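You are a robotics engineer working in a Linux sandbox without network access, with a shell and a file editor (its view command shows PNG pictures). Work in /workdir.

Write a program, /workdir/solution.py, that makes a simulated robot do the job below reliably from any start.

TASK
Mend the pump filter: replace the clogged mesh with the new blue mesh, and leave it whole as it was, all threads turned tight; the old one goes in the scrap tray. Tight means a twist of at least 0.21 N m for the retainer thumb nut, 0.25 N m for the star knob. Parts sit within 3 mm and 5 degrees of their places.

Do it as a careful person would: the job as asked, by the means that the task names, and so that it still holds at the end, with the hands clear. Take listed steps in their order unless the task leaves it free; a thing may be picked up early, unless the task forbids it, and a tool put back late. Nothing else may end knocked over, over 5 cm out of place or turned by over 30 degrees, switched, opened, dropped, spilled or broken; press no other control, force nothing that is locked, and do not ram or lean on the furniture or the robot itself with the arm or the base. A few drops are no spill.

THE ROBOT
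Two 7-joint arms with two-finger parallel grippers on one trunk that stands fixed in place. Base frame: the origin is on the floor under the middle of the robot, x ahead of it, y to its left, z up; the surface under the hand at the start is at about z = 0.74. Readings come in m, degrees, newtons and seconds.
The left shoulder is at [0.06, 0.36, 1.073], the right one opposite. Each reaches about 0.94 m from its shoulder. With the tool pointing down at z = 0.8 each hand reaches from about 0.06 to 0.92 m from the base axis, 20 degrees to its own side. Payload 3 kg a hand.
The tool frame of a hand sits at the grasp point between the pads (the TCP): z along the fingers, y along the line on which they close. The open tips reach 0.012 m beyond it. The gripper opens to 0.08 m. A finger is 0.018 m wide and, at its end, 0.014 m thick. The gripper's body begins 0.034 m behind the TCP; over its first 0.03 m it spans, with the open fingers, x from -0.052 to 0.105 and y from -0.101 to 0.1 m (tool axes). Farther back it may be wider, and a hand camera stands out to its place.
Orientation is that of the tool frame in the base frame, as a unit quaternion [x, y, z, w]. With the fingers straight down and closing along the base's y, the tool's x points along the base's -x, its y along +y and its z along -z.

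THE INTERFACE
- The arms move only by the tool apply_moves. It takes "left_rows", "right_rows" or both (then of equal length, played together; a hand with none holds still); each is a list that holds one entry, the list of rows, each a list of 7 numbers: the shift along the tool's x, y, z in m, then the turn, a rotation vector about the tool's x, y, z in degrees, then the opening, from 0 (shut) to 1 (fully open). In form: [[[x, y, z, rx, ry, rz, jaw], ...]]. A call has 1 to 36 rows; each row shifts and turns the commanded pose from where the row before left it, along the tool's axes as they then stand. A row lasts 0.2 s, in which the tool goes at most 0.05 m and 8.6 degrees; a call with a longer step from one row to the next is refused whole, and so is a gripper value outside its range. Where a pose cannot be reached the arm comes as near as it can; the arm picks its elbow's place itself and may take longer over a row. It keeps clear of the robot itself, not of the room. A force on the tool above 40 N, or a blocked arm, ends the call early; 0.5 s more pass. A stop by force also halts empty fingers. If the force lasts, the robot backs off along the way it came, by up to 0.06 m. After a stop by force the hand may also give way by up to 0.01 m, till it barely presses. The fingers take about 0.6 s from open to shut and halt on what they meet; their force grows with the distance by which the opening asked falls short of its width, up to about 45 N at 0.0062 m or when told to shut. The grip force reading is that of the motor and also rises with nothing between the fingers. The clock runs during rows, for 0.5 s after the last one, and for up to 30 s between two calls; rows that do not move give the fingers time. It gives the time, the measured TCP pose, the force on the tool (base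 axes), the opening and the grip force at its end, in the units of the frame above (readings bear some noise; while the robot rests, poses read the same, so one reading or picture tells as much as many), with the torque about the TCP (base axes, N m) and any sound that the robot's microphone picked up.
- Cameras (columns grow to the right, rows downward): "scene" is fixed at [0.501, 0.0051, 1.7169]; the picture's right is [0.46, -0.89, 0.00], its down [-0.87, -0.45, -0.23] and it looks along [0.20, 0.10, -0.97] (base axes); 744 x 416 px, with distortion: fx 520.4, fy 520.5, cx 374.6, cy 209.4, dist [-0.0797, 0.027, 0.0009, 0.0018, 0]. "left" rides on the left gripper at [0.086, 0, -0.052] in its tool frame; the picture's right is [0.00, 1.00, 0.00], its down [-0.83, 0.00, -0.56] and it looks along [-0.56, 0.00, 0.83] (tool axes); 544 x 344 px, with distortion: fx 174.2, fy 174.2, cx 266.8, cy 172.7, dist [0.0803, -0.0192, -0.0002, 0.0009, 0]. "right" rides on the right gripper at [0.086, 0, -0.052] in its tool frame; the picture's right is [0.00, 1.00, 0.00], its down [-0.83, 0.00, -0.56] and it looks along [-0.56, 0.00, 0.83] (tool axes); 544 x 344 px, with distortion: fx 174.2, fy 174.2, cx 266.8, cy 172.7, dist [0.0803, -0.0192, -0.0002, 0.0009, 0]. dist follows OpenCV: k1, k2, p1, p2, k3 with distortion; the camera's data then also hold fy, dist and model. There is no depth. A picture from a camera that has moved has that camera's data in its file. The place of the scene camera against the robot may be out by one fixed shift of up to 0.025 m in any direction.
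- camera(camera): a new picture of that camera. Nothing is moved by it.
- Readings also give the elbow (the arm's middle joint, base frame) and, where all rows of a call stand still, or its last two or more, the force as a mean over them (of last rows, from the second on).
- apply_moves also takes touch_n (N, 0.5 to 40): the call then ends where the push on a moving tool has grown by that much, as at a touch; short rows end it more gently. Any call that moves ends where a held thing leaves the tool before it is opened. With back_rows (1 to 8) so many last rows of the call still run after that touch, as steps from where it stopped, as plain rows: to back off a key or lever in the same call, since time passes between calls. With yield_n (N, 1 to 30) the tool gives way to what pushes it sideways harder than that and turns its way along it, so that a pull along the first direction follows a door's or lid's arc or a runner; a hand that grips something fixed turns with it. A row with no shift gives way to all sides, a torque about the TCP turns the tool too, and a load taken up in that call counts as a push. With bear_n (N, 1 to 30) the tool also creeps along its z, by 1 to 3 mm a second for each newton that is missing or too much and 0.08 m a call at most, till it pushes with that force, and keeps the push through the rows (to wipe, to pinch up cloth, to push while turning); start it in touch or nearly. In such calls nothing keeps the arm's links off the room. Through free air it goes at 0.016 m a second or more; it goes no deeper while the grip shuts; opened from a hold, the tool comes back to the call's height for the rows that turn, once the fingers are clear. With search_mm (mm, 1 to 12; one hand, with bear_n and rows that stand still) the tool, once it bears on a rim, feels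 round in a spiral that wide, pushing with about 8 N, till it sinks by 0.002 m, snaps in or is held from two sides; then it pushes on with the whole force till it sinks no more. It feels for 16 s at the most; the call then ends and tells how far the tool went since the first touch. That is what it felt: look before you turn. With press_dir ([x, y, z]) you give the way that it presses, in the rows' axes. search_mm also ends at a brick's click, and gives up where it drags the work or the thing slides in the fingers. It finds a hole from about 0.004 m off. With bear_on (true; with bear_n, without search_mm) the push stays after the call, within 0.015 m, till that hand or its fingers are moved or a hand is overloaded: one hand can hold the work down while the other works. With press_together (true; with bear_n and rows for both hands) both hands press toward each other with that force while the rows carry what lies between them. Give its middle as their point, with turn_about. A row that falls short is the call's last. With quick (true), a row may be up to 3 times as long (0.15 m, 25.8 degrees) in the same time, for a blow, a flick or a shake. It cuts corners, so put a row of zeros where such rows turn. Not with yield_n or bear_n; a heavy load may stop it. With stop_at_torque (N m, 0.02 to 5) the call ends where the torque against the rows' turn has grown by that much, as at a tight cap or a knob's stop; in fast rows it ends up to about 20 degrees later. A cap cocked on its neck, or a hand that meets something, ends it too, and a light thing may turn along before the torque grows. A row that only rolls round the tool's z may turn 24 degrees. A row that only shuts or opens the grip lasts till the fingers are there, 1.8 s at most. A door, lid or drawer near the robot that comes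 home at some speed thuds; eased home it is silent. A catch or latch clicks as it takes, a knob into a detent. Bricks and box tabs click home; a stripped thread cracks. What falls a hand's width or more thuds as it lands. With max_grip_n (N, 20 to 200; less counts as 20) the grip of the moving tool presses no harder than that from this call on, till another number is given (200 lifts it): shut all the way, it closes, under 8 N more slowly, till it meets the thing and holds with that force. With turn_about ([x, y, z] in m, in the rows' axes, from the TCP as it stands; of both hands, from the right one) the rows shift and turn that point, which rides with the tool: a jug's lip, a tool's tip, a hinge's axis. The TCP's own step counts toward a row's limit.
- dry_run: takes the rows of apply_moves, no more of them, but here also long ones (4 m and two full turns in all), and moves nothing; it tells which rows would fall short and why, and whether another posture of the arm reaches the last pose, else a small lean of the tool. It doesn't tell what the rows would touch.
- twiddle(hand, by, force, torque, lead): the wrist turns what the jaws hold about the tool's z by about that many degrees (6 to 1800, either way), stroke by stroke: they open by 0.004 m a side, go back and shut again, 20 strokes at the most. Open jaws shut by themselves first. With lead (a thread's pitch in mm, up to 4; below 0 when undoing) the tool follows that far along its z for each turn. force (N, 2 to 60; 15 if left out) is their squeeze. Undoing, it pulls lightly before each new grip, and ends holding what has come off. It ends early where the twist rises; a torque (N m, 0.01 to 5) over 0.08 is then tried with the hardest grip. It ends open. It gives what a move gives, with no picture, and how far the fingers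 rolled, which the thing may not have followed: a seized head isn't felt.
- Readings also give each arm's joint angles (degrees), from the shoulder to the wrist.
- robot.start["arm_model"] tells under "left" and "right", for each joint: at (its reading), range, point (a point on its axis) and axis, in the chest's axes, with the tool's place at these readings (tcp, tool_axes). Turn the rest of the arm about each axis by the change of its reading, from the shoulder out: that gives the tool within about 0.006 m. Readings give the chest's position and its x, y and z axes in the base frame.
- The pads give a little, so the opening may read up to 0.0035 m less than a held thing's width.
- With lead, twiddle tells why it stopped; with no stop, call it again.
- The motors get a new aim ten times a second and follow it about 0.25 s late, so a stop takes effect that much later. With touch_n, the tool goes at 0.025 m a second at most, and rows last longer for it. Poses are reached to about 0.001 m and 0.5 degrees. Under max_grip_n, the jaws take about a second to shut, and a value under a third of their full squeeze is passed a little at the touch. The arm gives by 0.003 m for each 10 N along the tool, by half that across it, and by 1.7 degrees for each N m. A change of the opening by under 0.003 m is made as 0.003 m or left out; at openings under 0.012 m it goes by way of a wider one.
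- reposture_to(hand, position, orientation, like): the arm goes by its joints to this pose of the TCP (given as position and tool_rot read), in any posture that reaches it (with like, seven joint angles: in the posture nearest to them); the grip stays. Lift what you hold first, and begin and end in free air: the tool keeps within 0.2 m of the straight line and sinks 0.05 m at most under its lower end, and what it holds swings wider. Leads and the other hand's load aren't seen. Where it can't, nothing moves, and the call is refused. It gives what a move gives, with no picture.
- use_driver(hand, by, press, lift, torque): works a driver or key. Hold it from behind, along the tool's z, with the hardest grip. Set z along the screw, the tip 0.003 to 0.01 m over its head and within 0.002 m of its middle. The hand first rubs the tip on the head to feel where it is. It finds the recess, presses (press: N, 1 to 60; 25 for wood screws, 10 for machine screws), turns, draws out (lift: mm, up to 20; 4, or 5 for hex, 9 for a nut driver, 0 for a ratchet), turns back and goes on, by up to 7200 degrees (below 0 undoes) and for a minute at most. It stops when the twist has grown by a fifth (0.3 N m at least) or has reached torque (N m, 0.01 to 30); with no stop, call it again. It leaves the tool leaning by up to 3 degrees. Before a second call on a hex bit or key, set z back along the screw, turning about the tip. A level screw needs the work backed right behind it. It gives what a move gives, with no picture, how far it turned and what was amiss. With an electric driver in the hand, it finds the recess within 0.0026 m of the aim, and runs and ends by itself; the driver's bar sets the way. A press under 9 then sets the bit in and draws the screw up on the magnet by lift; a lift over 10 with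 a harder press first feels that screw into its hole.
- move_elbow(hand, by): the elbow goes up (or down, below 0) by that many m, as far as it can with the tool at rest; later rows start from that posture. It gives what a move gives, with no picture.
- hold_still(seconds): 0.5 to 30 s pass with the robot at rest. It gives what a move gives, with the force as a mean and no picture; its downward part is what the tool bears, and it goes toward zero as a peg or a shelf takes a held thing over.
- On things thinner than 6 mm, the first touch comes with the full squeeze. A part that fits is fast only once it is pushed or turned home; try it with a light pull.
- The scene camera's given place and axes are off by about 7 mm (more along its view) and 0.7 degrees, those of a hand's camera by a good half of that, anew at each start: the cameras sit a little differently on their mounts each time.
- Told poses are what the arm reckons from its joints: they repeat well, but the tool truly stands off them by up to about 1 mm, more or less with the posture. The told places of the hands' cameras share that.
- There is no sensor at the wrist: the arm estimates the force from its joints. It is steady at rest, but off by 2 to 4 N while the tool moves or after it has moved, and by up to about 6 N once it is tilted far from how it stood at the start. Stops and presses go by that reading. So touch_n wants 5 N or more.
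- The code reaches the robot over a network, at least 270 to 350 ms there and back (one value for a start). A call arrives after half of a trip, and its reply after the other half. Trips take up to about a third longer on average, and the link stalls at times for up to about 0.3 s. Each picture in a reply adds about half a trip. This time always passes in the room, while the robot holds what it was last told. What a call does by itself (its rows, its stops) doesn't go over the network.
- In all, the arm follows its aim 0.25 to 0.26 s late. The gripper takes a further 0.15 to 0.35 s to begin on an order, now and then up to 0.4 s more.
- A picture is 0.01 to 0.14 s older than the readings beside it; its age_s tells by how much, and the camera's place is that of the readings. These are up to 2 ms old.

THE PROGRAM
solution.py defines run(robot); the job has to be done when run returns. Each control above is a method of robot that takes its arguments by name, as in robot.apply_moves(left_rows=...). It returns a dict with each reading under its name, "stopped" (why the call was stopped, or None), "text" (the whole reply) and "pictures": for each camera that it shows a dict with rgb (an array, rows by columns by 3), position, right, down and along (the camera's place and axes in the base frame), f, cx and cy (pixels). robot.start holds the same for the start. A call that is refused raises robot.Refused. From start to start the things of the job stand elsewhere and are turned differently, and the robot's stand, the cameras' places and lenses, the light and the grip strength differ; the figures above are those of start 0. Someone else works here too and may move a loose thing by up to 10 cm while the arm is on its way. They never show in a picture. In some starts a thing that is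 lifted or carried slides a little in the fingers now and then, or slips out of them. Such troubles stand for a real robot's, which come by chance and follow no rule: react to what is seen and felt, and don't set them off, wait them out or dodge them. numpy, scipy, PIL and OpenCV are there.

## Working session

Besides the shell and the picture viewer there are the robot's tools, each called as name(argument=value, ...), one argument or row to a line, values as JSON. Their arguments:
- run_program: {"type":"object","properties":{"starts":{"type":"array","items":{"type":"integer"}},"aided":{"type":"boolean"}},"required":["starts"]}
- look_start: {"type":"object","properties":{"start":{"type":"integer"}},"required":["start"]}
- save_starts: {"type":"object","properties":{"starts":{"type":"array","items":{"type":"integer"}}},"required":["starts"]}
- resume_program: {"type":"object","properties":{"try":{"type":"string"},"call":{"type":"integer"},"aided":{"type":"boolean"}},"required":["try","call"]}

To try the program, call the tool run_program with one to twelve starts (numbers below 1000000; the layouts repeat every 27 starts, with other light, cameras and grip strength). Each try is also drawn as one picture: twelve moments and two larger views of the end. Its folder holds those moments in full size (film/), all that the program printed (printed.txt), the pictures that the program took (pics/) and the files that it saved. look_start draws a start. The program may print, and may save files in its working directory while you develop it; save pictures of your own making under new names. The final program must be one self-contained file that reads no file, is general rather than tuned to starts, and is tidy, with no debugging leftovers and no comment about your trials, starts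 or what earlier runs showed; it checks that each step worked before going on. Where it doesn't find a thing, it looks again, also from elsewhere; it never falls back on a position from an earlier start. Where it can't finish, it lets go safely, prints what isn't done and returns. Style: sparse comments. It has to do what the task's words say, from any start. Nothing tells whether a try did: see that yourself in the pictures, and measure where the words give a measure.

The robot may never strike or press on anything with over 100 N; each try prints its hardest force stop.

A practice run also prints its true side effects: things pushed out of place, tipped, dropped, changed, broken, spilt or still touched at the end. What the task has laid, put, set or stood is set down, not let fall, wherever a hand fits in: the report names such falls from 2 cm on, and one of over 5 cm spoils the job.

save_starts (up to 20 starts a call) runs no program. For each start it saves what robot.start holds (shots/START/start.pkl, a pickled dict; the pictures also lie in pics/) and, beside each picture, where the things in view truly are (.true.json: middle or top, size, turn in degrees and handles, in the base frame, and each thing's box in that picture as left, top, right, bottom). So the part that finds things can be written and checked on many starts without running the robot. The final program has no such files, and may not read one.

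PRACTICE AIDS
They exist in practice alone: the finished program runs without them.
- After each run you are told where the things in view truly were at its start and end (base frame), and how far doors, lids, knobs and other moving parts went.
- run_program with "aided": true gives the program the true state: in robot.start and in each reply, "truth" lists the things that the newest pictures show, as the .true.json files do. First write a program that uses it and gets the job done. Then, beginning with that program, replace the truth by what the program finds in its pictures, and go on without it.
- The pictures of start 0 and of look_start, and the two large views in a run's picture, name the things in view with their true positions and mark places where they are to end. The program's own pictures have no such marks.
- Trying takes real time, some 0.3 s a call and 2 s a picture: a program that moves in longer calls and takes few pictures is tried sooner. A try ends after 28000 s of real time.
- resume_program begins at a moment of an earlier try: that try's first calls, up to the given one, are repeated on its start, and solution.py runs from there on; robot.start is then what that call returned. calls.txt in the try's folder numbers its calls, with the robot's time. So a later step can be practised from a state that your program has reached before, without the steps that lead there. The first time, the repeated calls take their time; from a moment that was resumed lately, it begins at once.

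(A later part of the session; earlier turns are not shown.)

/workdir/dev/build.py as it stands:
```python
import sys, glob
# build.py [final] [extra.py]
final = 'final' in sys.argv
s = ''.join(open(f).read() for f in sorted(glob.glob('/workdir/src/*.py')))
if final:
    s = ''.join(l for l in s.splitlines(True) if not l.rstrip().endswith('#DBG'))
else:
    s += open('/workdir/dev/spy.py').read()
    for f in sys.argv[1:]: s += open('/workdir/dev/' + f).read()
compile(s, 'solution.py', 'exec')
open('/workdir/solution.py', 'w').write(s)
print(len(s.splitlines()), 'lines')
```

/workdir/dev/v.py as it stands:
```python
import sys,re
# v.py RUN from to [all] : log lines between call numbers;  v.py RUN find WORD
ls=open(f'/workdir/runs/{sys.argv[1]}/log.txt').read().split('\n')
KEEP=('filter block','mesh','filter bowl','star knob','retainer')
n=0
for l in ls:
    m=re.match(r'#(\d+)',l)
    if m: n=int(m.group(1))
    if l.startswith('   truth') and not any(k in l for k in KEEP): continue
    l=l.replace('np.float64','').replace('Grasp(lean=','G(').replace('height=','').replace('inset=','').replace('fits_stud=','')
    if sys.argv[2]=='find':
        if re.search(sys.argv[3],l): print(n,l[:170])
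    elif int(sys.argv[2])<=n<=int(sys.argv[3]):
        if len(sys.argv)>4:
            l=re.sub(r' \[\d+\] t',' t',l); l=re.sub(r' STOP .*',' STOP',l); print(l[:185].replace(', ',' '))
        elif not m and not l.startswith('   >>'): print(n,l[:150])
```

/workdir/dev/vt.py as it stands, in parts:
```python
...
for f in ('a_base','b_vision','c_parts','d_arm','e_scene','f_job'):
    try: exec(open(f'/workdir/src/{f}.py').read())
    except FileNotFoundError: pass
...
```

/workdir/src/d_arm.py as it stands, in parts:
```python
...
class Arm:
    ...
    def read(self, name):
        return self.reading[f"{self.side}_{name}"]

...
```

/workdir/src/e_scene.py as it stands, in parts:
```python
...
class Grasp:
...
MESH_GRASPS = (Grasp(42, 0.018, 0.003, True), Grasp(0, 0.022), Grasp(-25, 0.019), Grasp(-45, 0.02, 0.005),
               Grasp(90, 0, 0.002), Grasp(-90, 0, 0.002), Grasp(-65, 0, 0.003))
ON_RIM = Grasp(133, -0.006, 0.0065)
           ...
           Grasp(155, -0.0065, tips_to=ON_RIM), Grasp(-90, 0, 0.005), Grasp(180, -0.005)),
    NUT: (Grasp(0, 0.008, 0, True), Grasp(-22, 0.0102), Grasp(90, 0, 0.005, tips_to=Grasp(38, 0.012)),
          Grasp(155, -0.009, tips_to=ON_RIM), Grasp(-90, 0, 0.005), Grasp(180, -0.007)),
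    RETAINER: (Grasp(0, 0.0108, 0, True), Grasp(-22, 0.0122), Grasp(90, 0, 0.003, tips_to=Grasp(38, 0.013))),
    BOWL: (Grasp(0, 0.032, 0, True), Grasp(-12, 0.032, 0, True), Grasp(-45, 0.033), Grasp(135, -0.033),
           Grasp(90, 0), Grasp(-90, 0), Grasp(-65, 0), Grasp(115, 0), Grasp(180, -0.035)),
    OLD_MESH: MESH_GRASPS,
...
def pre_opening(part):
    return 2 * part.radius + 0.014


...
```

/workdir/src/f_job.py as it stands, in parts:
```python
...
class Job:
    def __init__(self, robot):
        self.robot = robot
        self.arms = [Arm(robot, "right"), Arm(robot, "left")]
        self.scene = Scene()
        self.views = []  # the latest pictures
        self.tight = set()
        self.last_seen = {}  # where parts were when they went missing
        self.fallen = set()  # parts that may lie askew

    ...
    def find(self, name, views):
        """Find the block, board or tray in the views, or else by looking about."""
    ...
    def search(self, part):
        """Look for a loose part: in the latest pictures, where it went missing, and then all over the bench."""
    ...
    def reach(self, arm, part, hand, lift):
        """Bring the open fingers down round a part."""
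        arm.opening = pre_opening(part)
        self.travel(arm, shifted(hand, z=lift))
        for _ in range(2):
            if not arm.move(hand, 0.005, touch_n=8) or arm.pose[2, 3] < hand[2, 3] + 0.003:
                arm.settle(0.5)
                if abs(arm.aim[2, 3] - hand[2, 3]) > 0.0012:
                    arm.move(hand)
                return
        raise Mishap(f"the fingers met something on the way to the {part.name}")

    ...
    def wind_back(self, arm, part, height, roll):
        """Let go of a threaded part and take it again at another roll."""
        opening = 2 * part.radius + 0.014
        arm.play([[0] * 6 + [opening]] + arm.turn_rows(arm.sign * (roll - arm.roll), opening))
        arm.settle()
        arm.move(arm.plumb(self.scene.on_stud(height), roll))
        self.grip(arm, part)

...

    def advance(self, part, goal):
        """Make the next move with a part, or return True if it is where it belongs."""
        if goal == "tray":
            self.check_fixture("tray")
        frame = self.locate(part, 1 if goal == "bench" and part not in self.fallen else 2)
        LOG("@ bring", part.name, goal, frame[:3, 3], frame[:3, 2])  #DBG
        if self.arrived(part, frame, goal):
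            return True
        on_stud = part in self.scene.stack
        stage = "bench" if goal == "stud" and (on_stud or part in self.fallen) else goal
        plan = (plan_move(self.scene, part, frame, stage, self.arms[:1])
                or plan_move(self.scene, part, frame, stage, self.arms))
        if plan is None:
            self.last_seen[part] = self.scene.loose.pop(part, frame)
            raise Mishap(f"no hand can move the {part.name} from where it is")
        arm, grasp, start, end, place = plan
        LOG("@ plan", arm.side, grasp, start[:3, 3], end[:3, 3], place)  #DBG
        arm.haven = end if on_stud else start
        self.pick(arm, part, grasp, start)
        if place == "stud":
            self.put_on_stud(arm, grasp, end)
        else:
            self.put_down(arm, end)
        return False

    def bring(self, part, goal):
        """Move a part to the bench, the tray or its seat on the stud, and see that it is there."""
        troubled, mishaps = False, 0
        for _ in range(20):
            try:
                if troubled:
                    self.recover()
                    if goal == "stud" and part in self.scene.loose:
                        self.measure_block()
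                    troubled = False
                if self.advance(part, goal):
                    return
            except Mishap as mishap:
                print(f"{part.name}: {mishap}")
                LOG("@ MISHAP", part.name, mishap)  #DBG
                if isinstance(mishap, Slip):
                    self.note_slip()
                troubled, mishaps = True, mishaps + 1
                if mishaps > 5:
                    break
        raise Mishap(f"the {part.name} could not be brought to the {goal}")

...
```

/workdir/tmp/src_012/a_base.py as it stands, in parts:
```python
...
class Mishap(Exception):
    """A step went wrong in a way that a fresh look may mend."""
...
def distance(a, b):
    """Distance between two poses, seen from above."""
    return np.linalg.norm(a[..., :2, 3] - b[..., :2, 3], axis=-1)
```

```bash
cd /workdir && python3 - <<'EOF'
def sub(f, a, b):
    p='/workdir/src/'+f; s=open(p).read(); assert s.count(a)==1, (f, a, s.count(a)); open(p,'w').write(s.replace(a,b))
sub('e_scene.py','Grasp(90, 0, 0.005, tips_to=Grasp(38, 0.012)),\n          Grasp(155, -0.009, tips_to=ON_RIM), Grasp(-90, 0, 0.005)','Grasp(90, 0, 0.008, tips_to=Grasp(38, 0.014)),\n          Grasp(155, -0.009, tips_to=ON_RIM), Grasp(-90, 0, 0.008)')
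sub('e_scene.py','Grasp(90, 0, 0.003, tips_to=Grasp(38, 0.013))','Grasp(90, 0, 0.006, tips_to=Grasp(38, 0.015))')
sub('e_scene.py','Grasp(115, 0), Grasp(180, -0.035)','Grasp(90, 0.03), Grasp(-90, -0.03), Grasp(180, -0.035)')
sub('e_scene.py','Grasp(-65, 0, 0.003))','Grasp(-65, 0, 0.003), Grasp(90, 0.02, 0.008))')
sub('f_job.py','''        opening = 2 * part.radius + 0.014
''','''        opening = pre_opening(part)
''')
sub('f_job.py','''        if plan is None:
            self.last_seen[part] = self.scene.loose.pop(part, frame)
            raise Mishap(f"no hand can move the {part.name} from where it is")
''','''        if plan is None:
            for other, place in self.scene.loose.items():
                if other is not part and other.length > 0.03 and distance(place, frame) < 0.125 and make_room:
                    self.unsettled.add(other)
                    self.advance(other, "bench", False)
                    return False
            self.last_seen[part] = self.scene.loose.pop(part, frame)
            raise Mishap(f"no hand can move the {part.name} from where it is")
''')
sub('f_job.py','def advance(self, part, goal):','def advance(self, part, goal, make_room=True):')
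sub('f_job.py','self.fallen = set()  # parts that may lie askew','self.unsettled = set()  # parts to set down afresh: they have fallen or are in the way')
p='/workdir/src/f_job.py'; s=open(p).read().replace('self.fallen','self.unsettled'); open(p,'w').write(s)
EOF
cd dev; (timeout 570 python3 t7.py $(seq 0 13) > ../tmp/a.txt & timeout 570 python3 t7.py $(seq 14 26) > ../tmp/b.txt; wait); cat ../tmp/a.txt ../tmp/b.txt
```

```text
 0 kn0(0.27) bo0(0.32) nu0(0.38) re0(0.12T) me42 me42 re0 nu0 bo0 kn0 me-25 3.4s
 1 kn0(0.37) bo-12(0.39) nu0(0.12T) re0(0.13T) me42 me42 re0 nu0 bo-12 kn0 me42 4.4s
 2 kn0(0.27) bo0(0.16T) nu0(0.28) re0(0.30) me42 me42 re0 nu0 bo0 kn0 me42 2.6s
 3 kn0(0.26) bo0(0.14T) nu0(0.27) re0(0.32) me42 me42 re0 nu0 bo0 kn0 me42 2.7s
 4 kn0(0.31) bo0(0.14T) nu0(0.35) re0(0.40) me42 me42 re0 nu0 bo0 kn0 me42 2.9s
 5 kn0(0.22) bo0(0.33) nu0(0.38) re0(0.12T) me42 me42 re0 nu0 bo0 kn0 me-25 4.4s
 6 kn0(0.18) bo0(0.32) nu0(0.12T) re0(0.20) me42 me42 re0 nu0 bo0 kn0 me42 4.0s
 7 kn0(0.31) bo-12(0.14T) nu0(0.37) re0(0.39) me42 me42 re0 nu0 bo-12 kn0 me42 4.3s
 8 kn0(0.35) bo-12(0.15T) nu0(0.37) re0(0.30) meL42 me0(0.23) me42 re0 nu0 bo-12 kn0 meL0 3.0s
 9 kn0(0.30) bo0(0.36) nu0(0.12T) re0(0.12T) me42 me42 re0 nu0 bo0 kn0 me42 3.2s
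10 kn0(0.18) bo-12(0.32) nu0(0.35) re0(0.24) meL42 me42 re0 nu0 bo-12 kn0 meL0 3.1s
11 kn0(0.21) bo0(0.35) nu0(0.13T) re0(0.12T) me42 me42 re0 nu0 bo0 kn0 me42 2.1s
12 kn0(0.34) bo0(0.15T) nu0(0.36) re0(0.40) me42 me42 re0 nu0 bo0 kn0 me42 3.0s
13 kn0(0.19) bo0(0.35) nu0(0.29) re0(0.18) meL42 me42 re0 nu0 bo0 kn0 meL-25 2.8s
14 kn0(0.14T) bo0(0.14T) nu0(0.37) re0(0.43) me42 me42 re0 nu0 bo0 kn0 me42 3.4s
15 kn0(0.23) bo0(0.14T) nu0(0.27) re0(0.30) me42 me42 re0 nu0 bo0 kn0 me-25 5.1s
16 kn0(0.14T) bo-12(0.15T) nu0(0.33) re0(0.42) meL42 me42 re0 nu0 bo-12 kn0 meL42 2.6s
17 kn0(0.26) bo0(0.30) nu0(0.31) re0(0.38) me42 me42 re0 nu0 bo0 kn0 me42 3.0s
18 kn0(0.29) bo0(0.14T) nu0(0.30) re0(0.33) me42 me42 re0 nu0 bo0 kn0 me-25 3.5s
19 kn0(0.21) bo0(0.35) nu0(0.19) re0(0.13T) meL42 me42 re0 nu0 bo0 kn0 meL-25 3.8s
20 kn0(0.36) bo0(0.14T) nu0(0.37) re0(0.38) me42 me42 re0 nu0 bo0 kn0 me42 3.4s
21 kn0(0.20) bo0(0.32) nu0(0.27) re0(0.36) me42 me42 re0 nu0 bo0 kn0 me-25 3.2s
22 kn0(0.25) bo0(0.15T) nu0(0.32) re0(0.13T) me42 me42 re0 nu0 bo0 kn0 me42 3.5s
23 kn0(0.28) bo0(0.15T) nu0(0.33) re0(0.13T) me42 me42 re0 nu0 bo0 kn0 me-25 2.6s
24 kn0(0.22) bo0(0.36) nu0(0.12T) re0(0.12T) me42 me42 re0 nu0 bo0 kn0 me42 2.3s
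25 kn0(0.27) bo0(0.15T) nu0(0.32) re0(0.31) me42 me42 re0 nu0 bo0 kn0 me42 2.9s
26 kn0(0.22) bo0(0.32) nu0(0.30) re0(0.32) me42 me90(0.12T) me-45(0.13T) me42 re0 nu0 bo0 kn0 me0 4.1s
```

```bash
cd /workdir && python3 dev/build.py e9.py && (python3 -m pyflakes solution.py 2>&1 | head)
```

```text
1456 lines
python3.13: No module named pyflakes
```

run_program(
  starts=[0,3,6,7,8,10,12,16,18,21,24,26],
  aided=true,
)

```text
start 0: the program ran to its end; ended at 941 s after 366 calls; force stops 0; side effects: fl old was dropped, not set down; picture: runs/013_start0/film.png
truly, at the start (base frame, m): pump filter block middle [0.72, -0.054, 0.817], turned -112.0 degrees; blue mesh middle [0.751, -0.234, 0.777], turned 110.0 degrees; filter bowl middle [0.72, -0.054, 0.83], turned -112.0 degrees; star knob middle [0.72, -0.054, 0.889], turned -112.0 degrees; scrap top [0.616, 0.223, 0.744], turned -82.0 degrees; scrap tray middle [0.616, 0.223, 0.752], turned -82.0 degrees; parts board middle [0.698, -0.339, 0.75], turned -92.0 degrees; white work shorts middle [0.694, 0.521, 0.773], its own corners (two of the hem, then the upper outer ends) [[0.648, 0.531, 0.741], [0.657, 0.402, 0.741], [0.761, 0.403, 0.746], [0.787, 0.551, 0.742]], the middle of its top edge [0.714, 0.445, 0.741], 18% lying open
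truly, at the end (base frame, m): pump filter block middle [0.714, -0.058, 0.817], turned -111.0 degrees; blue mesh middle [0.714, -0.058, 0.816], turned 122.0 degrees; filter bowl middle [0.713, -0.058, 0.83], turned -114.0 degrees; star knob middle [0.714, -0.058, 0.889], turned -23.0 degrees; clogged mesh middle [0.625, 0.235, 0.758], turned -172.0 degrees; scrap top [0.616, 0.223, 0.744], turned -82.0 degrees; white work shorts middle [0.694, 0.521, 0.773], its own corners (two of the hem, then the upper outer ends) [[0.648, 0.531, 0.741], [0.657, 0.402, 0.741], [0.761, 0.403, 0.746], [0.787, 0.551, 0.742]], the middle of its top edge [0.714, 0.445, 0.741], 18% lying open; scrap tray middle [0.616, 0.223, 0.752], turned -82.0 degrees; parts board middle [0.698, -0.339, 0.75], turned -92.0 degrees
truly, parts that move: battery pack A latch turns from 0 (shut) to 60 (open) degrees: 0 at the start, 0 to 0 on the way, 0 at the end
thumb nut: chaos
retainer: chaos
clogged mesh: chaos
star knob: chaos
The filter is mended.

start 3: the program ran to its end; ended at 1055 s after 429 calls; force stops 0; side effects: fl bowl on the floor; picture: runs/013_start3/film.png
truly, at the start (base frame, m): pump filter block middle [0.705, -0.208, 0.817], turned -112.0 degrees; blue mesh middle [0.711, -0.357, 0.777], turned -134.0 degrees; filter bowl middle [0.705, -0.208, 0.83], turned -112.0 degrees; star knob middle [0.705, -0.208, 0.889], turned -112.0 degrees; scrap top [0.819, 0.092, 0.744], turned -66.0 degrees; parts board middle [0.789, -0.47, 0.75], turned -90.0 degrees
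truly, at the end (base frame, m): pump filter block middle [0.705, -0.21, 0.817], turned -111.0 degrees; blue mesh middle [0.711, -0.357, 0.777], turned -134.0 degrees; mesh retainer middle [0.705, -0.21, 0.85], turned -111.0 degrees; filter bowl middle [0.348, -0.062, 0.026], turned 88.0 degrees; retainer thumb nut middle [0.705, -0.21, 0.862], turned -111.0 degrees; star knob middle [0.79, -0.45, 0.757], turned -122.0 degrees; clogged mesh middle [0.705, -0.21, 0.816], turned -111.0 degrees; scrap top [0.819, 0.092, 0.744], turned -66.0 degrees; white work shorts middle [0.744, 0.421, 0.773], its own corners (two of the hem, then the upper outer ends) [[0.698, 0.431, 0.741], [0.707, 0.302, 0.741], [0.812, 0.302, 0.746], [0.837, 0.451, 0.742]], the middle of its top edge [0.764, 0.345, 0.741], 18% lying open
star knob: chaos
bowl: chaos
bowl: the bowl was not found
bowl: the bowl was not found
bowl: the bowl was not found
bowl: the bowl was not found
bowl: the bowl was not found
Stopped: the bowl could not be brought to the bench. Not done: bowl to the bench, thumb nut to the bench, retainer to the bench, clogged mesh to the tray, blue mesh to the stud, retainer to the stud, thumb nut to the stud, bowl to the stud, star knob to the stud, clogged mesh to the tray

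start 6: the program ran to its end; ended at 817 s after 320 calls; force stops 0; side effects: none; picture: runs/013_start6/film.png
truly, at the start (base frame, m): pump filter block middle [0.724, -0.192, 0.817], turned -137.0 degrees; blue mesh middle [0.633, -0.447, 0.777], turned -40.0 degrees; filter bowl middle [0.724, -0.192, 0.83], turned -137.0 degrees; star knob middle [0.724, -0.192, 0.889], turned -137.0 degrees; scrap top [0.77, 0.151, 0.744], turned -81.0 degrees; scrap tray middle [0.77, 0.151, 0.752], turned -81.0 degrees; white work shorts middle [0.744, 0.421, 0.773], its own corners (two of the hem, then the upper outer ends) [[0.698, 0.431, 0.741], [0.707, 0.302, 0.741], [0.812, 0.302, 0.746], [0.837, 0.451, 0.742]], the middle of its top edge [0.764, 0.345, 0.741], 18% lying open; folded work shorts middle [0.75, 0.219, 0.658], turned -89.0 degrees; folded work shorts middle [0.745, 0.213, 0.642], turned -91.0 degrees
truly, at the end (base frame, m): pump filter block middle [0.72, -0.192, 0.817], turned -137.0 degrees; filter bowl middle [0.72, -0.191, 0.83], turned -138.0 degrees; star knob middle [0.72, -0.192, 0.889], turned 174.0 degrees; clogged mesh middle [0.772, 0.154, 0.773], turned -114.0 degrees; scrap top [0.77, 0.151, 0.744], turned -81.0 degrees; white work shorts middle [0.744, 0.421, 0.773], its own corners (two of the hem, then the upper outer ends) [[0.698, 0.431, 0.741], [0.707, 0.302, 0.741], [0.812, 0.302, 0.746], [0.837, 0.451, 0.742]], the middle of its top edge [0.764, 0.345, 0.741], 18% lying open
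retainer: chaos
The filter is mended.

start 7: the program ran to its end; ended at 872 s after 347 calls; force stops 0; side effects: none; picture: runs/013_start7/film.png
truly, at the start (base frame, m): pump filter block middle [0.773, -0.02, 0.817], turned -56.0 degrees; blue mesh middle [0.678, -0.266, 0.777], turned -178.0 degrees; filter bowl middle [0.773, -0.02, 0.83], turned -56.0 degrees; star knob middle [0.773, -0.02, 0.889], turned -56.0 degrees; scrap top [0.695, 0.247, 0.744], turned -70.0 degrees; scrap tray middle [0.695, 0.247, 0.752], turned -70.0 degrees; white work shorts middle [0.694, 0.521, 0.773], its own corners (two of the hem, then the upper outer ends) [[0.648, 0.531, 0.741], [0.657, 0.402, 0.741], [0.762, 0.402, 0.746], [0.787, 0.551, 0.742]], the middle of its top edge [0.714, 0.445, 0.741], 18% lying open; parts board middle [0.71, -0.357, 0.75], turned -86.0 degrees
truly, at the end (base frame, m): pump filter block middle [0.77, -0.021, 0.817], turned -56.0 degrees; blue mesh middle [0.769, -0.021, 0.816], turned 78.0 degrees; filter bowl middle [0.769, -0.021, 0.83], turned -51.0 degrees; star knob middle [0.77, -0.021, 0.889], turned 57.0 degrees; clogged mesh middle [0.695, 0.247, 0.773], turned -33.0 degrees; scrap top [0.695, 0.247, 0.744], turned -70.0 degrees; white work shorts middle [0.694, 0.521, 0.773], its own corners (two of the hem, then the upper outer ends) [[0.648, 0.531, 0.741], [0.657, 0.402, 0.741], [0.762, 0.402, 0.746], [0.787, 0.551, 0.742]], the middle of its top edge [0.714, 0.445, 0.741], 18% lying open; parts board middle [0.71, -0.357, 0.75], turned -86.0 degrees
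truly, parts that move: battery pack A latch turns from 0 (shut) to 60 (open) degrees: 0 at the start, 0 to 0 on the way, 0 at the end
thumb nut: chaos
retainer: chaos
clogged mesh: chaos
The filter is mended.

start 8: the program ran to its end; ended at 905 s after 357 calls; force stops 0; side effects: none; picture: runs/013_start8/film.png
truly, at the start (base frame, m): pump filter block middle [0.769, 0.009, 0.817], turned -41.0 degrees; blue mesh middle [0.796, -0.231, 0.777], turned 174.0 degrees; filter bowl middle [0.769, 0.009, 0.83], turned -41.0 degrees; star knob middle [0.769, 0.009, 0.889], turned -41.0 degrees; scrap top [0.84, 0.232, 0.744], turned -57.0 degrees; parts board middle [0.818, -0.305, 0.75], turned -77.0 degrees
truly, at the end (base frame, m): pump filter block middle [0.768, 0.009, 0.817], turned -43.0 degrees; filter bowl middle [0.769, 0.01, 0.83], turned 135.0 degrees; star knob middle [0.768, 0.009, 0.889], turned -122.0 degrees; clogged mesh middle [0.846, 0.24, 0.773], turned -22.0 degrees; scrap top [0.84, 0.232, 0.744], turned -57.0 degrees
blue mesh: chaos
thumb nut: chaos
The filter is mended.

start 10: the program ran to its end; ended at 492 s after 196 calls; force stops 0; side effects: none; picture: runs/013_start10/film.png
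truly, at the start (base frame, m): pump filter block middle [0.791, -0.027, 0.817], turned -49.0 degrees; blue mesh middle [0.695, -0.259, 0.777], turned 65.0 degrees; filter bowl middle [0.791, -0.027, 0.83], turned -49.0 degrees; star knob middle [0.791, -0.027, 0.889], turned -49.0 degrees; scrap top [0.811, 0.275, 0.744], turned -113.0 degrees; parts board middle [0.827, -0.294, 0.75], turned -98.0 degrees; scrap tray middle [0.811, 0.275, 0.752], turned -113.0 degrees
truly, at the end (base frame, m): pump filter block middle [0.788, -0.027, 0.817], turned -49.0 degrees; blue mesh middle [0.793, -0.107, 0.765], turned 83.0 degrees; mesh retainer middle [0.816, -0.255, 0.753], turned -171.0 degrees; filter bowl middle [0.82, -0.347, 0.797], turned -73.0 degrees; retainer thumb nut middle [0.738, -0.188, 0.755], turned 145.0 degrees; star knob middle [0.826, -0.199, 0.757], turned 145.0 degrees; clogged mesh middle [0.823, 0.243, 0.758], turned -23.0 degrees; scrap top [0.811, 0.275, 0.744], turned -113.0 degrees
clogged mesh: chaos
blue mesh: chaos
blue mesh: no hand can move the blue mesh from where it is
blue mesh: no hand can move the blue mesh from where it is
blue mesh: no hand can move the blue mesh from where it is
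blue mesh: no hand can move the blue mesh from where it is
blue mesh: no hand can move the blue mesh from where it is
Stopped: the blue mesh could not be brought to the stud. Not done: blue mesh to the stud, retainer to the stud, thumb nut to the stud, bowl to the stud, star knob to the stud, clogged mesh to the tray

start 12: the program ran to its end; ended at 1257 s after 515 calls; force stops 0; side effects: fl bowl on the floor; picture: runs/013_start12/film.png
truly, at the start (base frame, m): pump filter block middle [0.791, -0.092, 0.817], turned -91.0 degrees; blue mesh middle [0.807, -0.336, 0.777], turned -11.0 degrees; filter bowl middle [0.791, -0.092, 0.83], turned -91.0 degrees; star knob middle [0.791, -0.092, 0.889], turned -91.0 degrees; scrap top [0.845, 0.129, 0.744], turned -120.0 degrees; white work shorts middle [0.744, 0.421, 0.773], its own corners (two of the hem, then the upper outer ends) [[0.698, 0.431, 0.741], [0.707, 0.302, 0.741], [0.812, 0.302, 0.746], [0.837, 0.451, 0.742]], the middle of its top edge [0.764, 0.345, 0.741], 18% lying open
truly, at the end (base frame, m): pump filter block middle [0.788, -0.093, 0.817], turned -92.0 degrees; blue mesh middle [0.807, -0.336, 0.777], turned -11.0 degrees; mesh retainer middle [0.788, -0.093, 0.85], turned -92.0 degrees; retainer thumb nut middle [0.788, -0.093, 0.862], turned -92.0 degrees; star knob middle [0.682, -0.409, 0.757], turned 49.0 degrees; clogged mesh middle [0.788, -0.093, 0.816], turned -92.0 degrees; scrap top [0.845, 0.129, 0.744], turned -120.0 degrees; white work shorts middle [0.744, 0.421, 0.773], its own corners (two of the hem, then the upper outer ends) [[0.698, 0.431, 0.741], [0.707, 0.302, 0.741], [0.812, 0.302, 0.746], [0.837, 0.451, 0.742]], the middle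 of its top edge [0.764, 0.345, 0.741], 18% lying open
truly, parts that move: battery pack A latch turns from 0 (shut) to 60 (open) degrees: 0 at the start, 0 to 0 on the way, 0 at the end
bowl: chaos
bowl: the bowl was not found
bowl: the bowl was not found
bowl: the bowl was not found
bowl: the bowl was not found
bowl: the bowl was not found
Stopped: the bowl could not be brought to the bench. Not done: bowl to the bench, thumb nut to the bench, retainer to the bench, clogged mesh to the tray, blue mesh to the stud, retainer to the stud, thumb nut to the stud, bowl to the stud, star knob to the stud, clogged mesh to the tray

start 16: the program ran to its end; ended at 632 s after 242 calls; force stops 0; side effects: none; picture: runs/013_start16/film.png
truly, at the start (base frame, m): pump filter block middle [0.797, -0.074, 0.817], turned -119.0 degrees; blue mesh middle [0.821, -0.363, 0.777], turned 35.0 degrees; filter bowl middle [0.797, -0.074, 0.83], turned -119.0 degrees; star knob middle [0.797, -0.074, 0.889], turned -119.0 degrees; scrap top [0.913, 0.147, 0.744], turned -105.0 degrees
truly, at the end (base frame, m): 
star knob: chaos
Stopped: the star knob could not be brought to the bench. Not done: star knob to the bench, bowl to the bench, thumb nut to the bench, retainer to the bench, clogged mesh to the tray, blue mesh to the stud, retainer to the stud, thumb nut to the stud, bowl to the stud, star knob to the stud, clogged mesh to the tray

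start 18: the program ran to its end; ended at 614 s after 279 calls; force stops 5, the hardest at 55 N; side effects: none; picture: runs/013_start18/film.png
truly, at the start (base frame, m): pump filter block middle [0.796, -0.135, 0.817], turned -65.0 degrees; blue mesh middle [0.854, -0.351, 0.777], turned -94.0 degrees; filter bowl middle [0.796, -0.135, 0.83], turned -65.0 degrees; star knob middle [0.796, -0.135, 0.889], turned -65.0 degrees; scrap top [0.738, 0.138, 0.744], turned -57.0 degrees; parts board middle [0.781, -0.458, 0.75], turned -97.0 degrees; scrap tray middle [0.738, 0.138, 0.752], turned -57.0 degrees
truly, at the end (base frame, m): pump filter block middle [0.793, -0.14, 0.817], turned -68.0 degrees; blue mesh middle [0.788, -0.257, 0.754], turned 142.0 degrees; mesh retainer middle [0.798, -0.459, 0.753], turned -25.0 degrees; filter bowl middle [0.695, -0.234, 0.789], turned -72.0 degrees; retainer thumb nut middle [0.678, -0.408, 0.755], turned 101.0 degrees; star knob middle [0.743, -0.415, 0.757], turned -117.0 degrees; clogged mesh middle [0.745, 0.14, 0.773], turned -99.0 degrees; scrap top [0.738, 0.138, 0.744], turned -57.0 degrees; white work shorts middle [0.744, 0.421, 0.773], its own corners (two of the hem, then the upper outer ends) [[0.698, 0.431, 0.741], [0.707, 0.302, 0.741], [0.812, 0.302, 0.746], [0.837, 0.451, 0.742]], the middle of its top edge [0.764, 0.345, 0.741], 18% lying open
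truly, parts that move: battery pack A latch turns from 0 (shut) to 60 (open) degrees: 0 at the start, 0 to 0 on the way, 0 at the end
retainer: chaos
clogged mesh: chaos
clogged mesh: chaos
blue mesh: chaos
blue mesh: stopped in row 1 (right hand): the force on the tool passed its limit at 55 N (the readings are from after the stop); the commanded pose is now the measured one
blue mesh: stopped in row 1 (right hand): the force on the tool passed its limit at 53 N (the readings are from after the stop); the commanded pose is now the measured one
blue mesh: stopped in row 4 (right hand): the force on the tool passed its limit at 48 N (the readings are from after the stop); the commanded pose is now the measured one
blue mesh: stopped in row 1 (right hand): the force on the tool passed its limit at 40 N (the readings are from after the stop); the commanded pose is now the measured one
blue mesh: stopped in row 1 (right hand): the force on the tool passed its limit at 44 N (the readings are from after the stop); the commanded pose is now the measured one
Stopped: the blue mesh could not be brought to the stud. Not done: blue mesh to the stud, retainer to the stud, thumb nut to the stud, bowl to the stud, star knob to the stud, clogged mesh to the tray

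start 21: the program ran to its end; ended at 831 s after 341 calls; force stops 0; side effects: none; picture: runs/013_start21/film.png
truly, at the start (base frame, m): pump filter block middle [0.693, 0.037, 0.817], turned -40.0 degrees; blue mesh middle [0.559, -0.209, 0.769], turned 136.0 degrees; filter bowl middle [0.693, 0.037, 0.83], turned -40.0 degrees; star knob middle [0.693, 0.037, 0.889], turned -40.0 degrees; scrap top [0.623, 0.242, 0.744], turned -88.0 degrees; scrap tray middle [0.623, 0.242, 0.752], turned -88.0 degrees; parts board middle [0.733, -0.253, 0.75], turned -93.0 degrees; white work shorts middle [0.694, 0.571, 0.773], its own corners (two of the hem, then the upper outer ends) [[0.648, 0.581, 0.741], [0.657, 0.452, 0.741], [0.762, 0.452, 0.746], [0.787, 0.601, 0.742]], the middle of its top edge [0.714, 0.495, 0.741], 18% lying open
truly, at the end (base frame, m): pump filter block middle [0.694, 0.033, 0.817], turned -40.0 degrees; blue mesh middle [0.694, 0.034, 0.816], turned -94.0 degrees; filter bowl middle [0.693, 0.034, 0.83], turned -41.0 degrees; star knob middle [0.694, 0.033, 0.889], turned -100.0 degrees; clogged mesh middle [0.625, 0.24, 0.773], turned -25.0 degrees; scrap top [0.623, 0.242, 0.744], turned -88.0 degrees; scrap tray middle [0.623, 0.242, 0.752], turned -88.0 degrees; white work shorts middle [0.694, 0.571, 0.773], its own corners (two of the hem, then the upper outer ends) [[0.648, 0.581, 0.741], [0.657, 0.452, 0.741], [0.762, 0.452, 0.746], [0.787, 0.601, 0.742]], the middle of its top edge [0.714, 0.495, 0.741], 18% lying open
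thumb nut: chaos
blue mesh: chaos
The filter is mended.

start 24: the program ran to its end; ended at 1053 s after 431 calls; force stops 0; side effects: none; picture: runs/013_start24/film.png
truly, at the start (base frame, m): pump filter block middle [0.812, -0.15, 0.817], turned -71.0 degrees; blue mesh middle [0.66, -0.398, 0.777], turned -159.0 degrees; filter bowl middle [0.812, -0.15, 0.83], turned -71.0 degrees; star knob middle [0.812, -0.15, 0.889], turned -71.0 degrees; scrap top [0.861, 0.1, 0.744], turned -88.0 degrees; white work shorts middle [0.744, 0.421, 0.773], its own corners (two of the hem, then the upper outer ends) [[0.698, 0.431, 0.741], [0.707, 0.302, 0.741], [0.811, 0.303, 0.746], [0.837, 0.451, 0.742]], the middle of its top edge [0.764, 0.345, 0.741], 18% lying open; scrap tray middle [0.861, 0.1, 0.752], turned -88.0 degrees
truly, at the end (base frame, m): pump filter block middle [0.808, -0.15, 0.817], turned -71.0 degrees; blue mesh middle [0.808, -0.151, 0.816], turned 66.0 degrees; filter bowl middle [0.808, -0.151, 0.83], turned -72.0 degrees; retainer thumb nut middle [0.808, -0.15, 0.862], turned 39.0 degrees; star knob middle [0.808, -0.15, 0.889], turned 138.0 degrees; clogged mesh middle [0.861, 0.1, 0.773], turned 57.0 degrees; scrap top [0.861, 0.1, 0.744], turned -88.0 degrees; white work shorts middle [0.744, 0.421, 0.773], its own corners (two of the hem, then the upper outer ends) [[0.698, 0.431, 0.741], [0.707, 0.302, 0.741], [0.811, 0.303, 0.746], [0.837, 0.451, 0.742]], the middle of its top edge [0.764, 0.345, 0.741], 18% lying open
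truly, parts that move: battery pack A latch turns from 0 (shut) to 60 (open) degrees: 0 at the start, 0 to 0 on the way, 0 at the end; battery pack C latch turns from 0 (shut) to 60 (open) degrees: -0 at the start, -0 to -0 on the way, -0 at the end
clogged mesh: chaos
blue mesh: chaos
retainer: chaos
thumb nut: chaos
star knob: the star knob slipped out of the fingers
The filter is mended.

start 26: the program ran to its end; ended at 988 s after 391 calls; force stops 0; side effects: none; picture: runs/013_start26/film.png
truly, at the start (base frame, m): pump filter block middle [0.708, -0.144, 0.817], turned -43.0 degrees; blue mesh middle [0.697, -0.296, 0.754], turned -4.0 degrees; filter bowl middle [0.708, -0.144, 0.83], turned -43.0 degrees; star knob middle [0.708, -0.144, 0.889], turned -43.0 degrees; scrap top [0.694, 0.112, 0.744], turned -81.0 degrees; parts board middle [0.713, -0.457, 0.75], turned -94.0 degrees; scrap tray middle [0.694, 0.112, 0.752], turned -81.0 degrees
truly, at the end (base frame, m): pump filter block middle [0.705, -0.146, 0.817], turned -44.0 degrees; blue mesh middle [0.705, -0.146, 0.816], turned 93.0 degrees; filter bowl middle [0.706, -0.146, 0.83], turned -47.0 degrees; star knob middle [0.705, -0.146, 0.889], turned -151.0 degrees; clogged mesh middle [0.692, 0.115, 0.773], turned -25.0 degrees; scrap top [0.694, 0.112, 0.744], turned -81.0 degrees; white work shorts middle [0.694, 0.421, 0.773], its own corners (two of the hem, then the upper outer ends) [[0.648, 0.431, 0.741], [0.657, 0.302, 0.741], [0.761, 0.303, 0.746], [0.787, 0.451, 0.742]], the middle of its top edge [0.714, 0.345, 0.741], 18% lying open; parts board middle [0.713, -0.457, 0.75], turned -94.0 degrees
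blue mesh: chaos
thumb nut: chaos
star knob: chaos
The filter is mended.
```

```bash
cd /workdir
cat > dev/ch.py <<'EOF'
import sys,re
# ch.py RUN... : plans and landings after each drop
for r in sys.argv[1:]:
    ls=open(f'/workdir/runs/{r}/log.txt').read().split('\n'); n=0; on=0; print('==',r); name=None
    T={'thumb nut':'retainer thumb nut','retainer':'mesh retainer','bowl':'filter bowl'}
    for l in ls:
        m=re.match(r'#(\d+)',l)
        if m: n=int(m.group(1))
        if l.startswith('@ CHAOS') or 'slipped out' in l:
            name=re.search(r'(star knob|bowl|thumb nut|retainer|clogged mesh|blue mesh)',l).group(1); s='%d DROP %s %s:'%(n,name,re.sub(r'(\.\d\d)\d*',r'\1',l[l.find('['):]) if '[' in l else ''); 
            if on: print(out)
            out=s; on=1; seen=0; continue
        if not on: continue
        if l.startswith('   truth '+T.get(name,name)+' [') and seen<1:
            out+=' -> '+l[l.find('['):].replace('yaw ','y').replace(', ',' '); seen+=1
        if l.startswith('@ plan'): out+=' | %d %s%s %s'%(n,l.split()[2][0],re.search(r'lean=(-?\d+)',l).group(1),l.split()[-1])
        if l.startswith('@ MISHAP') and 'chaos' not in l: out+=' !%d %s'%(n,l[9:60])
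        if l.startswith('@ bring') and not l.startswith('@ bring '+name): print(out[:420]); on=0
    if on: print(out[:420])
EOF
python3 dev/ch.py $(ls runs | grep ^013)
```

```text
== 013_start0
121 DROP thumb nut [ 0.60 -0.32  0.82]: -> [0.618 -0.306 0.755] y72.0 tilt 0 | 130 r0 bench
149 DROP retainer [ 0.69 -0.30  0.84]: -> [0.696 -0.279 0.753] y-126.0 tilt 0 | 158 r0 bench
179 DROP clogged mesh [0.62 0.19 0.84]: -> [0.625 0.235 0.758] y-172.0 tilt 90
293 DROP star knob [ 0.68 -0.19  0.87]: -> [0.674 -0.214 0.757] y-147.0 tilt 0 | 302 r0 bench | 313 r0 stud
== 013_start10
152 DROP clogged mesh [0.80  0.23 0.85]: -> [0.823 0.243 0.758] y-23.0 tilt 90
169 DROP blue mesh [ 0.76 -0.07  0.96]: -> [0.793 -0.107 0.765] y83.0 tilt 90 !178 blue mesh no hand can move the blue mesh from where !182 blue mesh no hand can move the blue mesh from where !186 blue mesh no hand can move the blue mesh from where !190 blue mesh no hand can move the blue mesh from where !194 blue mesh no hand can move the blue mesh from where
== 013_start12
80 DROP bowl [ 0.69 -0.21  0.85]: -> [0.068 -0.452 0.026] y131.0 tilt 90 !161 bowl the bowl was not found !241 bowl the bowl was not found !345 bowl the bowl was not found !420 bowl the bowl was not found !513 bowl the bowl was not found
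== 013_start16
62 DROP star knob [ 0.77 -0.21  0.81]: -> [0.748 -0.207 0.749] y-175.0 tilt 180 | 71 r155 bench | 80 r155 bench | 89 r155 bench | 98 r155 bench | 107 r155 bench | 116 r155 bench | 125 r155 bench | 134 r155 bench | 143 r155 bench | 152 r155 bench | 161 r155 bench | 170 r155 bench | 179 r155 bench | 188 r155 bench | 197 r155 bench | 206 r155 bench | 215 r155 bench | 224 r155 bench | 233 r155 bench
== 013_start18
130 DROP retainer [ 0.79 -0.35  0.84]: -> [0.786 -0.26 0.745] y-39.0 tilt 0 | 139 r0 bench
160 DROP clogged mesh [0.75 0.06 0.86 ]: -> [0.795 -0.001 0.754] y151.0 tilt 90
176 DROP bowl [ 0.69 -0.22  0.85]: -> [0.696 -0.235 0.789] y-74.0 tilt 0
220 DROP blue mesh [ 0.81 -0.23  0.90]: -> [0.788 -0.257 0.754] y142.0 tilt 90 | 229 r90 bench !232 blue mesh stopped in row 1 (right hand): the force  | 241 r90 bench !244 blue mesh stopped in row 1 (right hand): the force  | 253 r90 bench !254 blue mesh stopped in row 4 (right hand): the force  | 263 r90 bench !265 blue mesh stopped in row 1 (right hand): the force  | 274 r90 bench !276 blue mesh stopped in row 1 (
== 013_start21
121 DROP thumb nut [ 0.68 -0.19   0.82]: -> [0.725 -0.211 0.755] y-12.0 tilt 0 | 130 r0 bench
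182 DROP blue mesh [ 0.65 -0.03  0.92]: -> [0.624 -0.055 0.769] y-126.0 tilt 0 | 191 r0 bench | 202 r42 stud
== 013_start24
146 DROP clogged mesh [0.83 0.02 0.87]: -> [0.719 -0.075 0.754] y-58.0 tilt 90 | 153 l-45 tray
178 DROP blue mesh [ 0.75 -0.23  0.91]: -> [0.792 -0.226 0.765] y-53.0 tilt 89 | 188 r90 bench | 199 l-45 bench | 212 r42 stud
233 DROP retainer [ 0.83  -0.27  0.87]: -> [0.822 -0.273 0.745] y-26.0 tilt 180 | 243 r0 bench | 254 r0 stud
275 DROP thumb nut [ 0.72 -0.24  0.87]: -> [0.726 -0.244 0.747] y-119.0 tilt 0 | 284 r0 bench | 295 r0 stud
361 DROP star knob : -> [0.806 -0.332 0.757] y-20.0 tilt 0 | 370 r0 bench | 381 r0 stud
== 013_start26
176 DROP blue mesh [ 0.64 -0.25  0.83]: -> [0.652 -0.25 0.769] y73.0 tilt 0 | 185 r0 bench | 196 r42 stud
233 DROP thumb nut [ 0.79 -0.35  0.81]: -> [0.806 -0.392 0.755] y-29.0 tilt 0 | 242 r0 bench | 253 r0 stud
321 DROP star knob [ 0.70  -0.19  0.92]: -> [0.709 -0.218 0.76] y58.0 tilt 0 | 330 r-22 bench | 341 r0 stud
== 013_start3
56 DROP star knob [ 0.73 -0.32  0.87]: -> [0.741 -0.303 0.751] y176.0 tilt 16 | 67 r0 bench
86 DROP bowl [ 0.73 -0.07  0.87]: -> [0.348 -0.062 0.026] y88.0 tilt 90 !151 bowl the bowl was not found !221 bowl the bowl was not found !267 bowl the bowl was not found !353 bowl the bowl was not found !427 bowl the bowl was not found
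== 013_start6
178 DROP retainer [ 0.75 -0.27  0.87]: -> [0.78 -0.297 0.745] y-59.0 tilt 0 | 187 r0 bench | 198 r0 stud
== 013_start7
121 DROP thumb nut [ 0.74 -0.36  0.80]: -> [0.748 -0.341 0.755] y103.0 tilt 0 | 130 r0 bench
149 DROP retainer [ 0.63 -0.37  0.80]: -> [0.649 -0.345 0.753] y-121.0 tilt 0 | 158 r0 bench
179 DROP clogged mesh [0.72 0.17 0.87]: -> [0.7 0.086 0.769] y-43.0 tilt 0 | 186 r42 tray
== 013_start8
170 DROP blue mesh [ 0.82 -0.21  0.82 ]: -> [0.801 -0.229 0.777] y164.0 tilt 0 | 180 r0 bench | 191 r42 stud
228 DROP thumb nut [ 0.78 -0.08  0.88]: -> [0.793 -0.131 0.747] y-75.0 tilt 0 | 237 r0 bench | 248 r0 stud
```

```bash
cd /workdir && python3 dev/v.py 013_start16 70 82 a | cut -c1-190 | grep -v 'picture'; echo; python3 dev/v.py 013_start18 228 256 a | grep -v 'picture\|>>\|search' | cut -c1-170 | head -42
```

```text
#70 t 163.3 8 rows r  p [0.7508 -0.2073 0.8183] tilt 0.0 F [-0.8 1.9 0.6] Tz 0.02 w 0.0464 g 0.1 q [-12 47 -89] 
examine star knob [ 0.7498 -0.2067  0.7493] [ 0.  0. -1.] scores [0.77 0.76 0.54 0.5 ]
@ bring star knob bench [ 0.7498 -0.2067  0.7493] [ 0.  0. -1.]
@ plan right G(155 -0.0065 0.0 False tips_to=G(133 -0.006 0.0065 False tips_to=None)) [ 0.7498 -0.2067  0.7558] [ 0.7723 -0.2298  0.7653] bench
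#72 t 170.6 15 rows r  p [0.7506 -0.207 0.7832] tilt 24.9 F [1.0 3.1 3.0] Tz -0.15 w 0.0554 g 0.0 q [10 4 -9] 
#73 t 172.8 6 rows r touch_n=8 p [0.7512 -0.2071 0.7562] tilt 25.0 F [-0.6 3.0 3.9] Tz 0.01 w 0.0554 g 0.0 q [10 2 -9] 
#74 t 174.8 1 rows r max_grip_n=200 p [0.751 -0.2072 0.7559] tilt 24.9 F [-0.6 3.0 4.0] Tz 0.01 w 0.0405 g 46.7 q [10 2 -9] 
#75 t 179.9 17 rows r  p [0.773 -0.2305 0.7953] tilt 42.9 F [-1.8 3.6 0.9] Tz -0.31 w 0.0405 g 46.6 q [-52 -27 -110] 
   truth star knob [0.779 -0.229 0.794] yaw -9.0 tilt 112
in hand star knob [ 0.7789 -0.2294  0.7929]
#77 t 183.7 11 rows r touch_n=6.5 p [0.7733 -0.2305 0.7636] tilt 42.9 F [-1.4 3.7 1.1] Tz -0.2 w 0.0405 g 47.0 q [-48 -29 -111] STOP
put down star knob height -1.7
#78 t 185.9 1 rows r  p [0.7734 -0.2306 0.7636] tilt 42.9 F [-0.5 4.0 -0.4] Tz -0.21 w 0.0554 g 0.0 q [-48 -29 -111] 
#79 t 189.2 10 rows r  p [0.7789 -0.2286 0.8335] tilt 0.1 F [0.7 1.6 2.4] Tz -0.05 w 0.0554 g 0.1 q [-37 58 -167] 
   truth star knob [0.8 -0.227 0.749] yaw 66.0 tilt 180
examine star knob [ 0.8018 -0.2267  0.7495] [ 0.  0. -1.] scores [0.2  0.78 0.65 0.6 ]
@ bring star knob bench [ 0.8018 -0.2267  0.7495] [ 0.  0. -1.]
@ plan right G(155 -0.0065 0.0 False tips_to=G(133 -0.006 0.0065 False tips_to=None)) [ 0.8018 -0.2267  0.756 ] [ 0.7723 -0.2298  0.7653] bench
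#81 t 196.8 22 rows r  p [0.803 -0.2259 0.7825] tilt 25.3 F [-0.7 2.2 -0.6] Tz 0.02 w 0.0554 g 0.0 q [-13 24 64] 
#82 t 198.9 6 rows r touch_n=8 p [0.8031 -0.2262 0.756] tilt 25.3 F [-0.7 2.9 1.9] Tz 0.0 w 0.0554 g 0.1 q [-13 23 64] 

#228 t 523.2 10 rows r  p [0.7876 -0.2562 0.8427] tilt 0.3 F [0.2 0.4 -1.1] Tz 0.06 w 0.0463 g 0.1 q [-12 53 -194] 
examine blue mesh [ 0.787  -0.2555  0.7536] [0.6206 0.7841 0.    ] scores [0.72 0.72 0.33 0.27]
@ bring blue mesh stud [ 0.787  -0.2555  0.7536] [0.6206 0.7841 0.    ]
@ plan right G(90 0.02 0.008 False tips_to=None) [ 0.7746 -0.2712  0.7616] [ 0.7    -0.0244  0.762 ] bench
#230 t 529.9 15 rows r  p [0.7765 -0.2708 0.8031] tilt 1.4 F [-1.0 0.6 18.2] Tz 0.06 w 0.0421 g 0.1 q [14 50 -52] 
#231 t 531.0 1 rows r  p [0.776 -0.2704 0.8028] tilt 1.6 F [0.3 -0.6 35.2] Tz 0.0 w 0.0421 g 0.1 q [15 50 -53] 
#232 t 532.1 1 rows r  p [0.7771 -0.2686 0.8024] tilt 2.5 F [1.1 1.4 0.8] Tz 0.1 w 0.0421 g 0.0 q [15 51 -53] STOP
@ MISHAP blue mesh stopped in row 1 (right hand): the force on the tool passed its limit at 55 N (the readings are from after the stop); the commanded pose is now the mea
#233 t 533.5 1 rows r  p [0.777 -0.2705 0.8025] tilt 2.1 F [0.3 0.9 2.9] Tz 0.13 w 0.0623 g 0.0 q [15 50 -53] 
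#234 t 536.8 8 rows r  p [0.7922 -0.1401 0.943] tilt 0.9 F [-0.2 0.7 -1.7] Tz 0.08 w 0.0623 g 0.1 q [7 67 -53] 
   truth filter bowl [0.695 -0.234 0.789] yaw -73.0 tilt 0
#236 t 539.6 7 rows r  p [0.7923 -0.1397 0.9434] tilt 0.8 F [0.6 0.6 -0.5] Tz -0.09 w 0.0623 g 0.1 q [20 68 32] 
block [ 0.7931 -0.1385] -67.5 score 0.88 moved 0.1
#238 t 543.1 6 rows r  p [0.7872 -0.2567 0.8434] tilt 0.8 F [0.3 1.3 -0.5] Tz -0.13 w 0.0623 g 0.0 q [25 54 27] 
examine blue mesh [ 0.7884 -0.2565  0.7539] [0.632 0.775 0.   ] scores [0.69 0.7  0.5  0.37]
#240 t 547.1 8 rows r  p [0.7881 -0.2577 0.8436] tilt 1.0 F [-0.4 1.3 -0.5] Tz 0.07 w 0.0623 g 0.2 q [10 52 -55] 
examine blue mesh [ 0.7877 -0.2561  0.7536] [0.6297 0.7769 0.    ] scores [0.7  0.7  0.43 0.31]
@ bring blue mesh stud [ 0.7877 -0.2561  0.7536] [0.6297 0.7769 0.    ]
@ plan right G(90 0.02 0.008 False tips_to=None) [ 0.7751 -0.2716  0.7616] [ 0.7    -0.0244  0.762 ] bench
#242 t 551.0 4 rows r  p [0.7764 -0.2726 0.8036] tilt 0.9 F [-2.0 0.6 20.1] Tz 0.1 w 0.0421 g 0.0 q [12 49 -51] 
#243 t 552.0 1 rows r  p [0.7773 -0.2722 0.8029] tilt 1.6 F [-1.8 -1.7 35.8] Tz 0.24 w 0.0421 g 0.1 q [13 50 -51] 
#244 t 553.1 1 rows r  p [0.7781 -0.2704 0.8028] tilt 2.8 F [1.2 0.6 -0.3] Tz 0.11 w 0.0421 g 0.1 q [13 51 -52] STOP
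@ MISHAP blue mesh stopped in row 1 (right hand): the force on the tool passed its limit at 53 N (the readings are from after the stop); the commanded pose is now the mea
#245 t 554.3 1 rows r  p [0.7782 -0.2727 0.8026] tilt 2.0 F [0.8 0.0 1.7] Tz 0.1 w 0.0623 g 0.1 q [12 50 -51] 
#246 t 556.8 8 rows r  p [0.792 -0.1389 0.9432] tilt 0.9 F [0.7 0.3 -1.3] Tz 0.03 w 0.0623 g 0.0 q [5 66 -52] 
#248 t 559.6 7 rows r  p [0.7914 -0.1382 0.9422] tilt 1.1 F [0.6 0.7 -1.2] Tz -0.03 w 0.0623 g 0.0 q [-7 66 -137] 
block [ 0.7929 -0.1387] -67.5 score 0.89 moved 0.3
#250 t 562.4 6 rows r  p [0.787 -0.2573 0.8431] tilt 0.8 F [0.7 0.2 -1.8] Tz 0.06 w 0.0623 g 0.0 q [-4 51 -138] 
examine blue mesh [ 0.7888 -0.2569  0.7535] [0.5635 0.8261 0.    ] scores [0.69 0.68 0.48 0.45]
#252 t 565.8 6 rows r  p [0.7887 -0.2584 0.8442] tilt 1.1 F [0.7 0.5 -1.2] Tz -0.09 w 0.0623 g 0.1 q [10 52 -55] 
examine blue mesh [ 0.7872 -0.2554  0.7532] [0.6231 0.7821 0.    ] scores [0.74 0.72 0.37 0.32]
@ bring blue mesh stud [ 0.7872 -0.2554  0.7532] [0.6231 0.7821 0.    ]
@ plan right G(90 0.02 0.008 False tips_to=None) [ 0.7747 -0.271   0.7612] [ 0.7    -0.0244  0.762 ] bench
#254 t 569.6 4 rows r  p [0.7741 -0.2734 0.806] tilt 0.8 F [-0.1 0.7 0.8] Tz 0.0 w 0.0472 g 0.0 q [14 47 -51] STOP
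@ MISHAP blue mesh stopped in row 4 (right hand): the force on the tool passed its limit at 48 N (the readings are from after the stop); the commanded pose is now the mea
#255 t 571.0 1 rows r  p [0.7741 -0.2734 0.8062] tilt 0.9 F [0.5 0.8 -0.6] Tz -0.03 w 0.0671 g 0.0 q [14 46 -51] 
#256 t 573.8 9 rows r  p [0.7928 -0.1379 0.9432] tilt 0.3 F [0.3 0.6 -1.0] Tz 0.01 w 0.0671 g 0.0 q [8 68 -53] 
```

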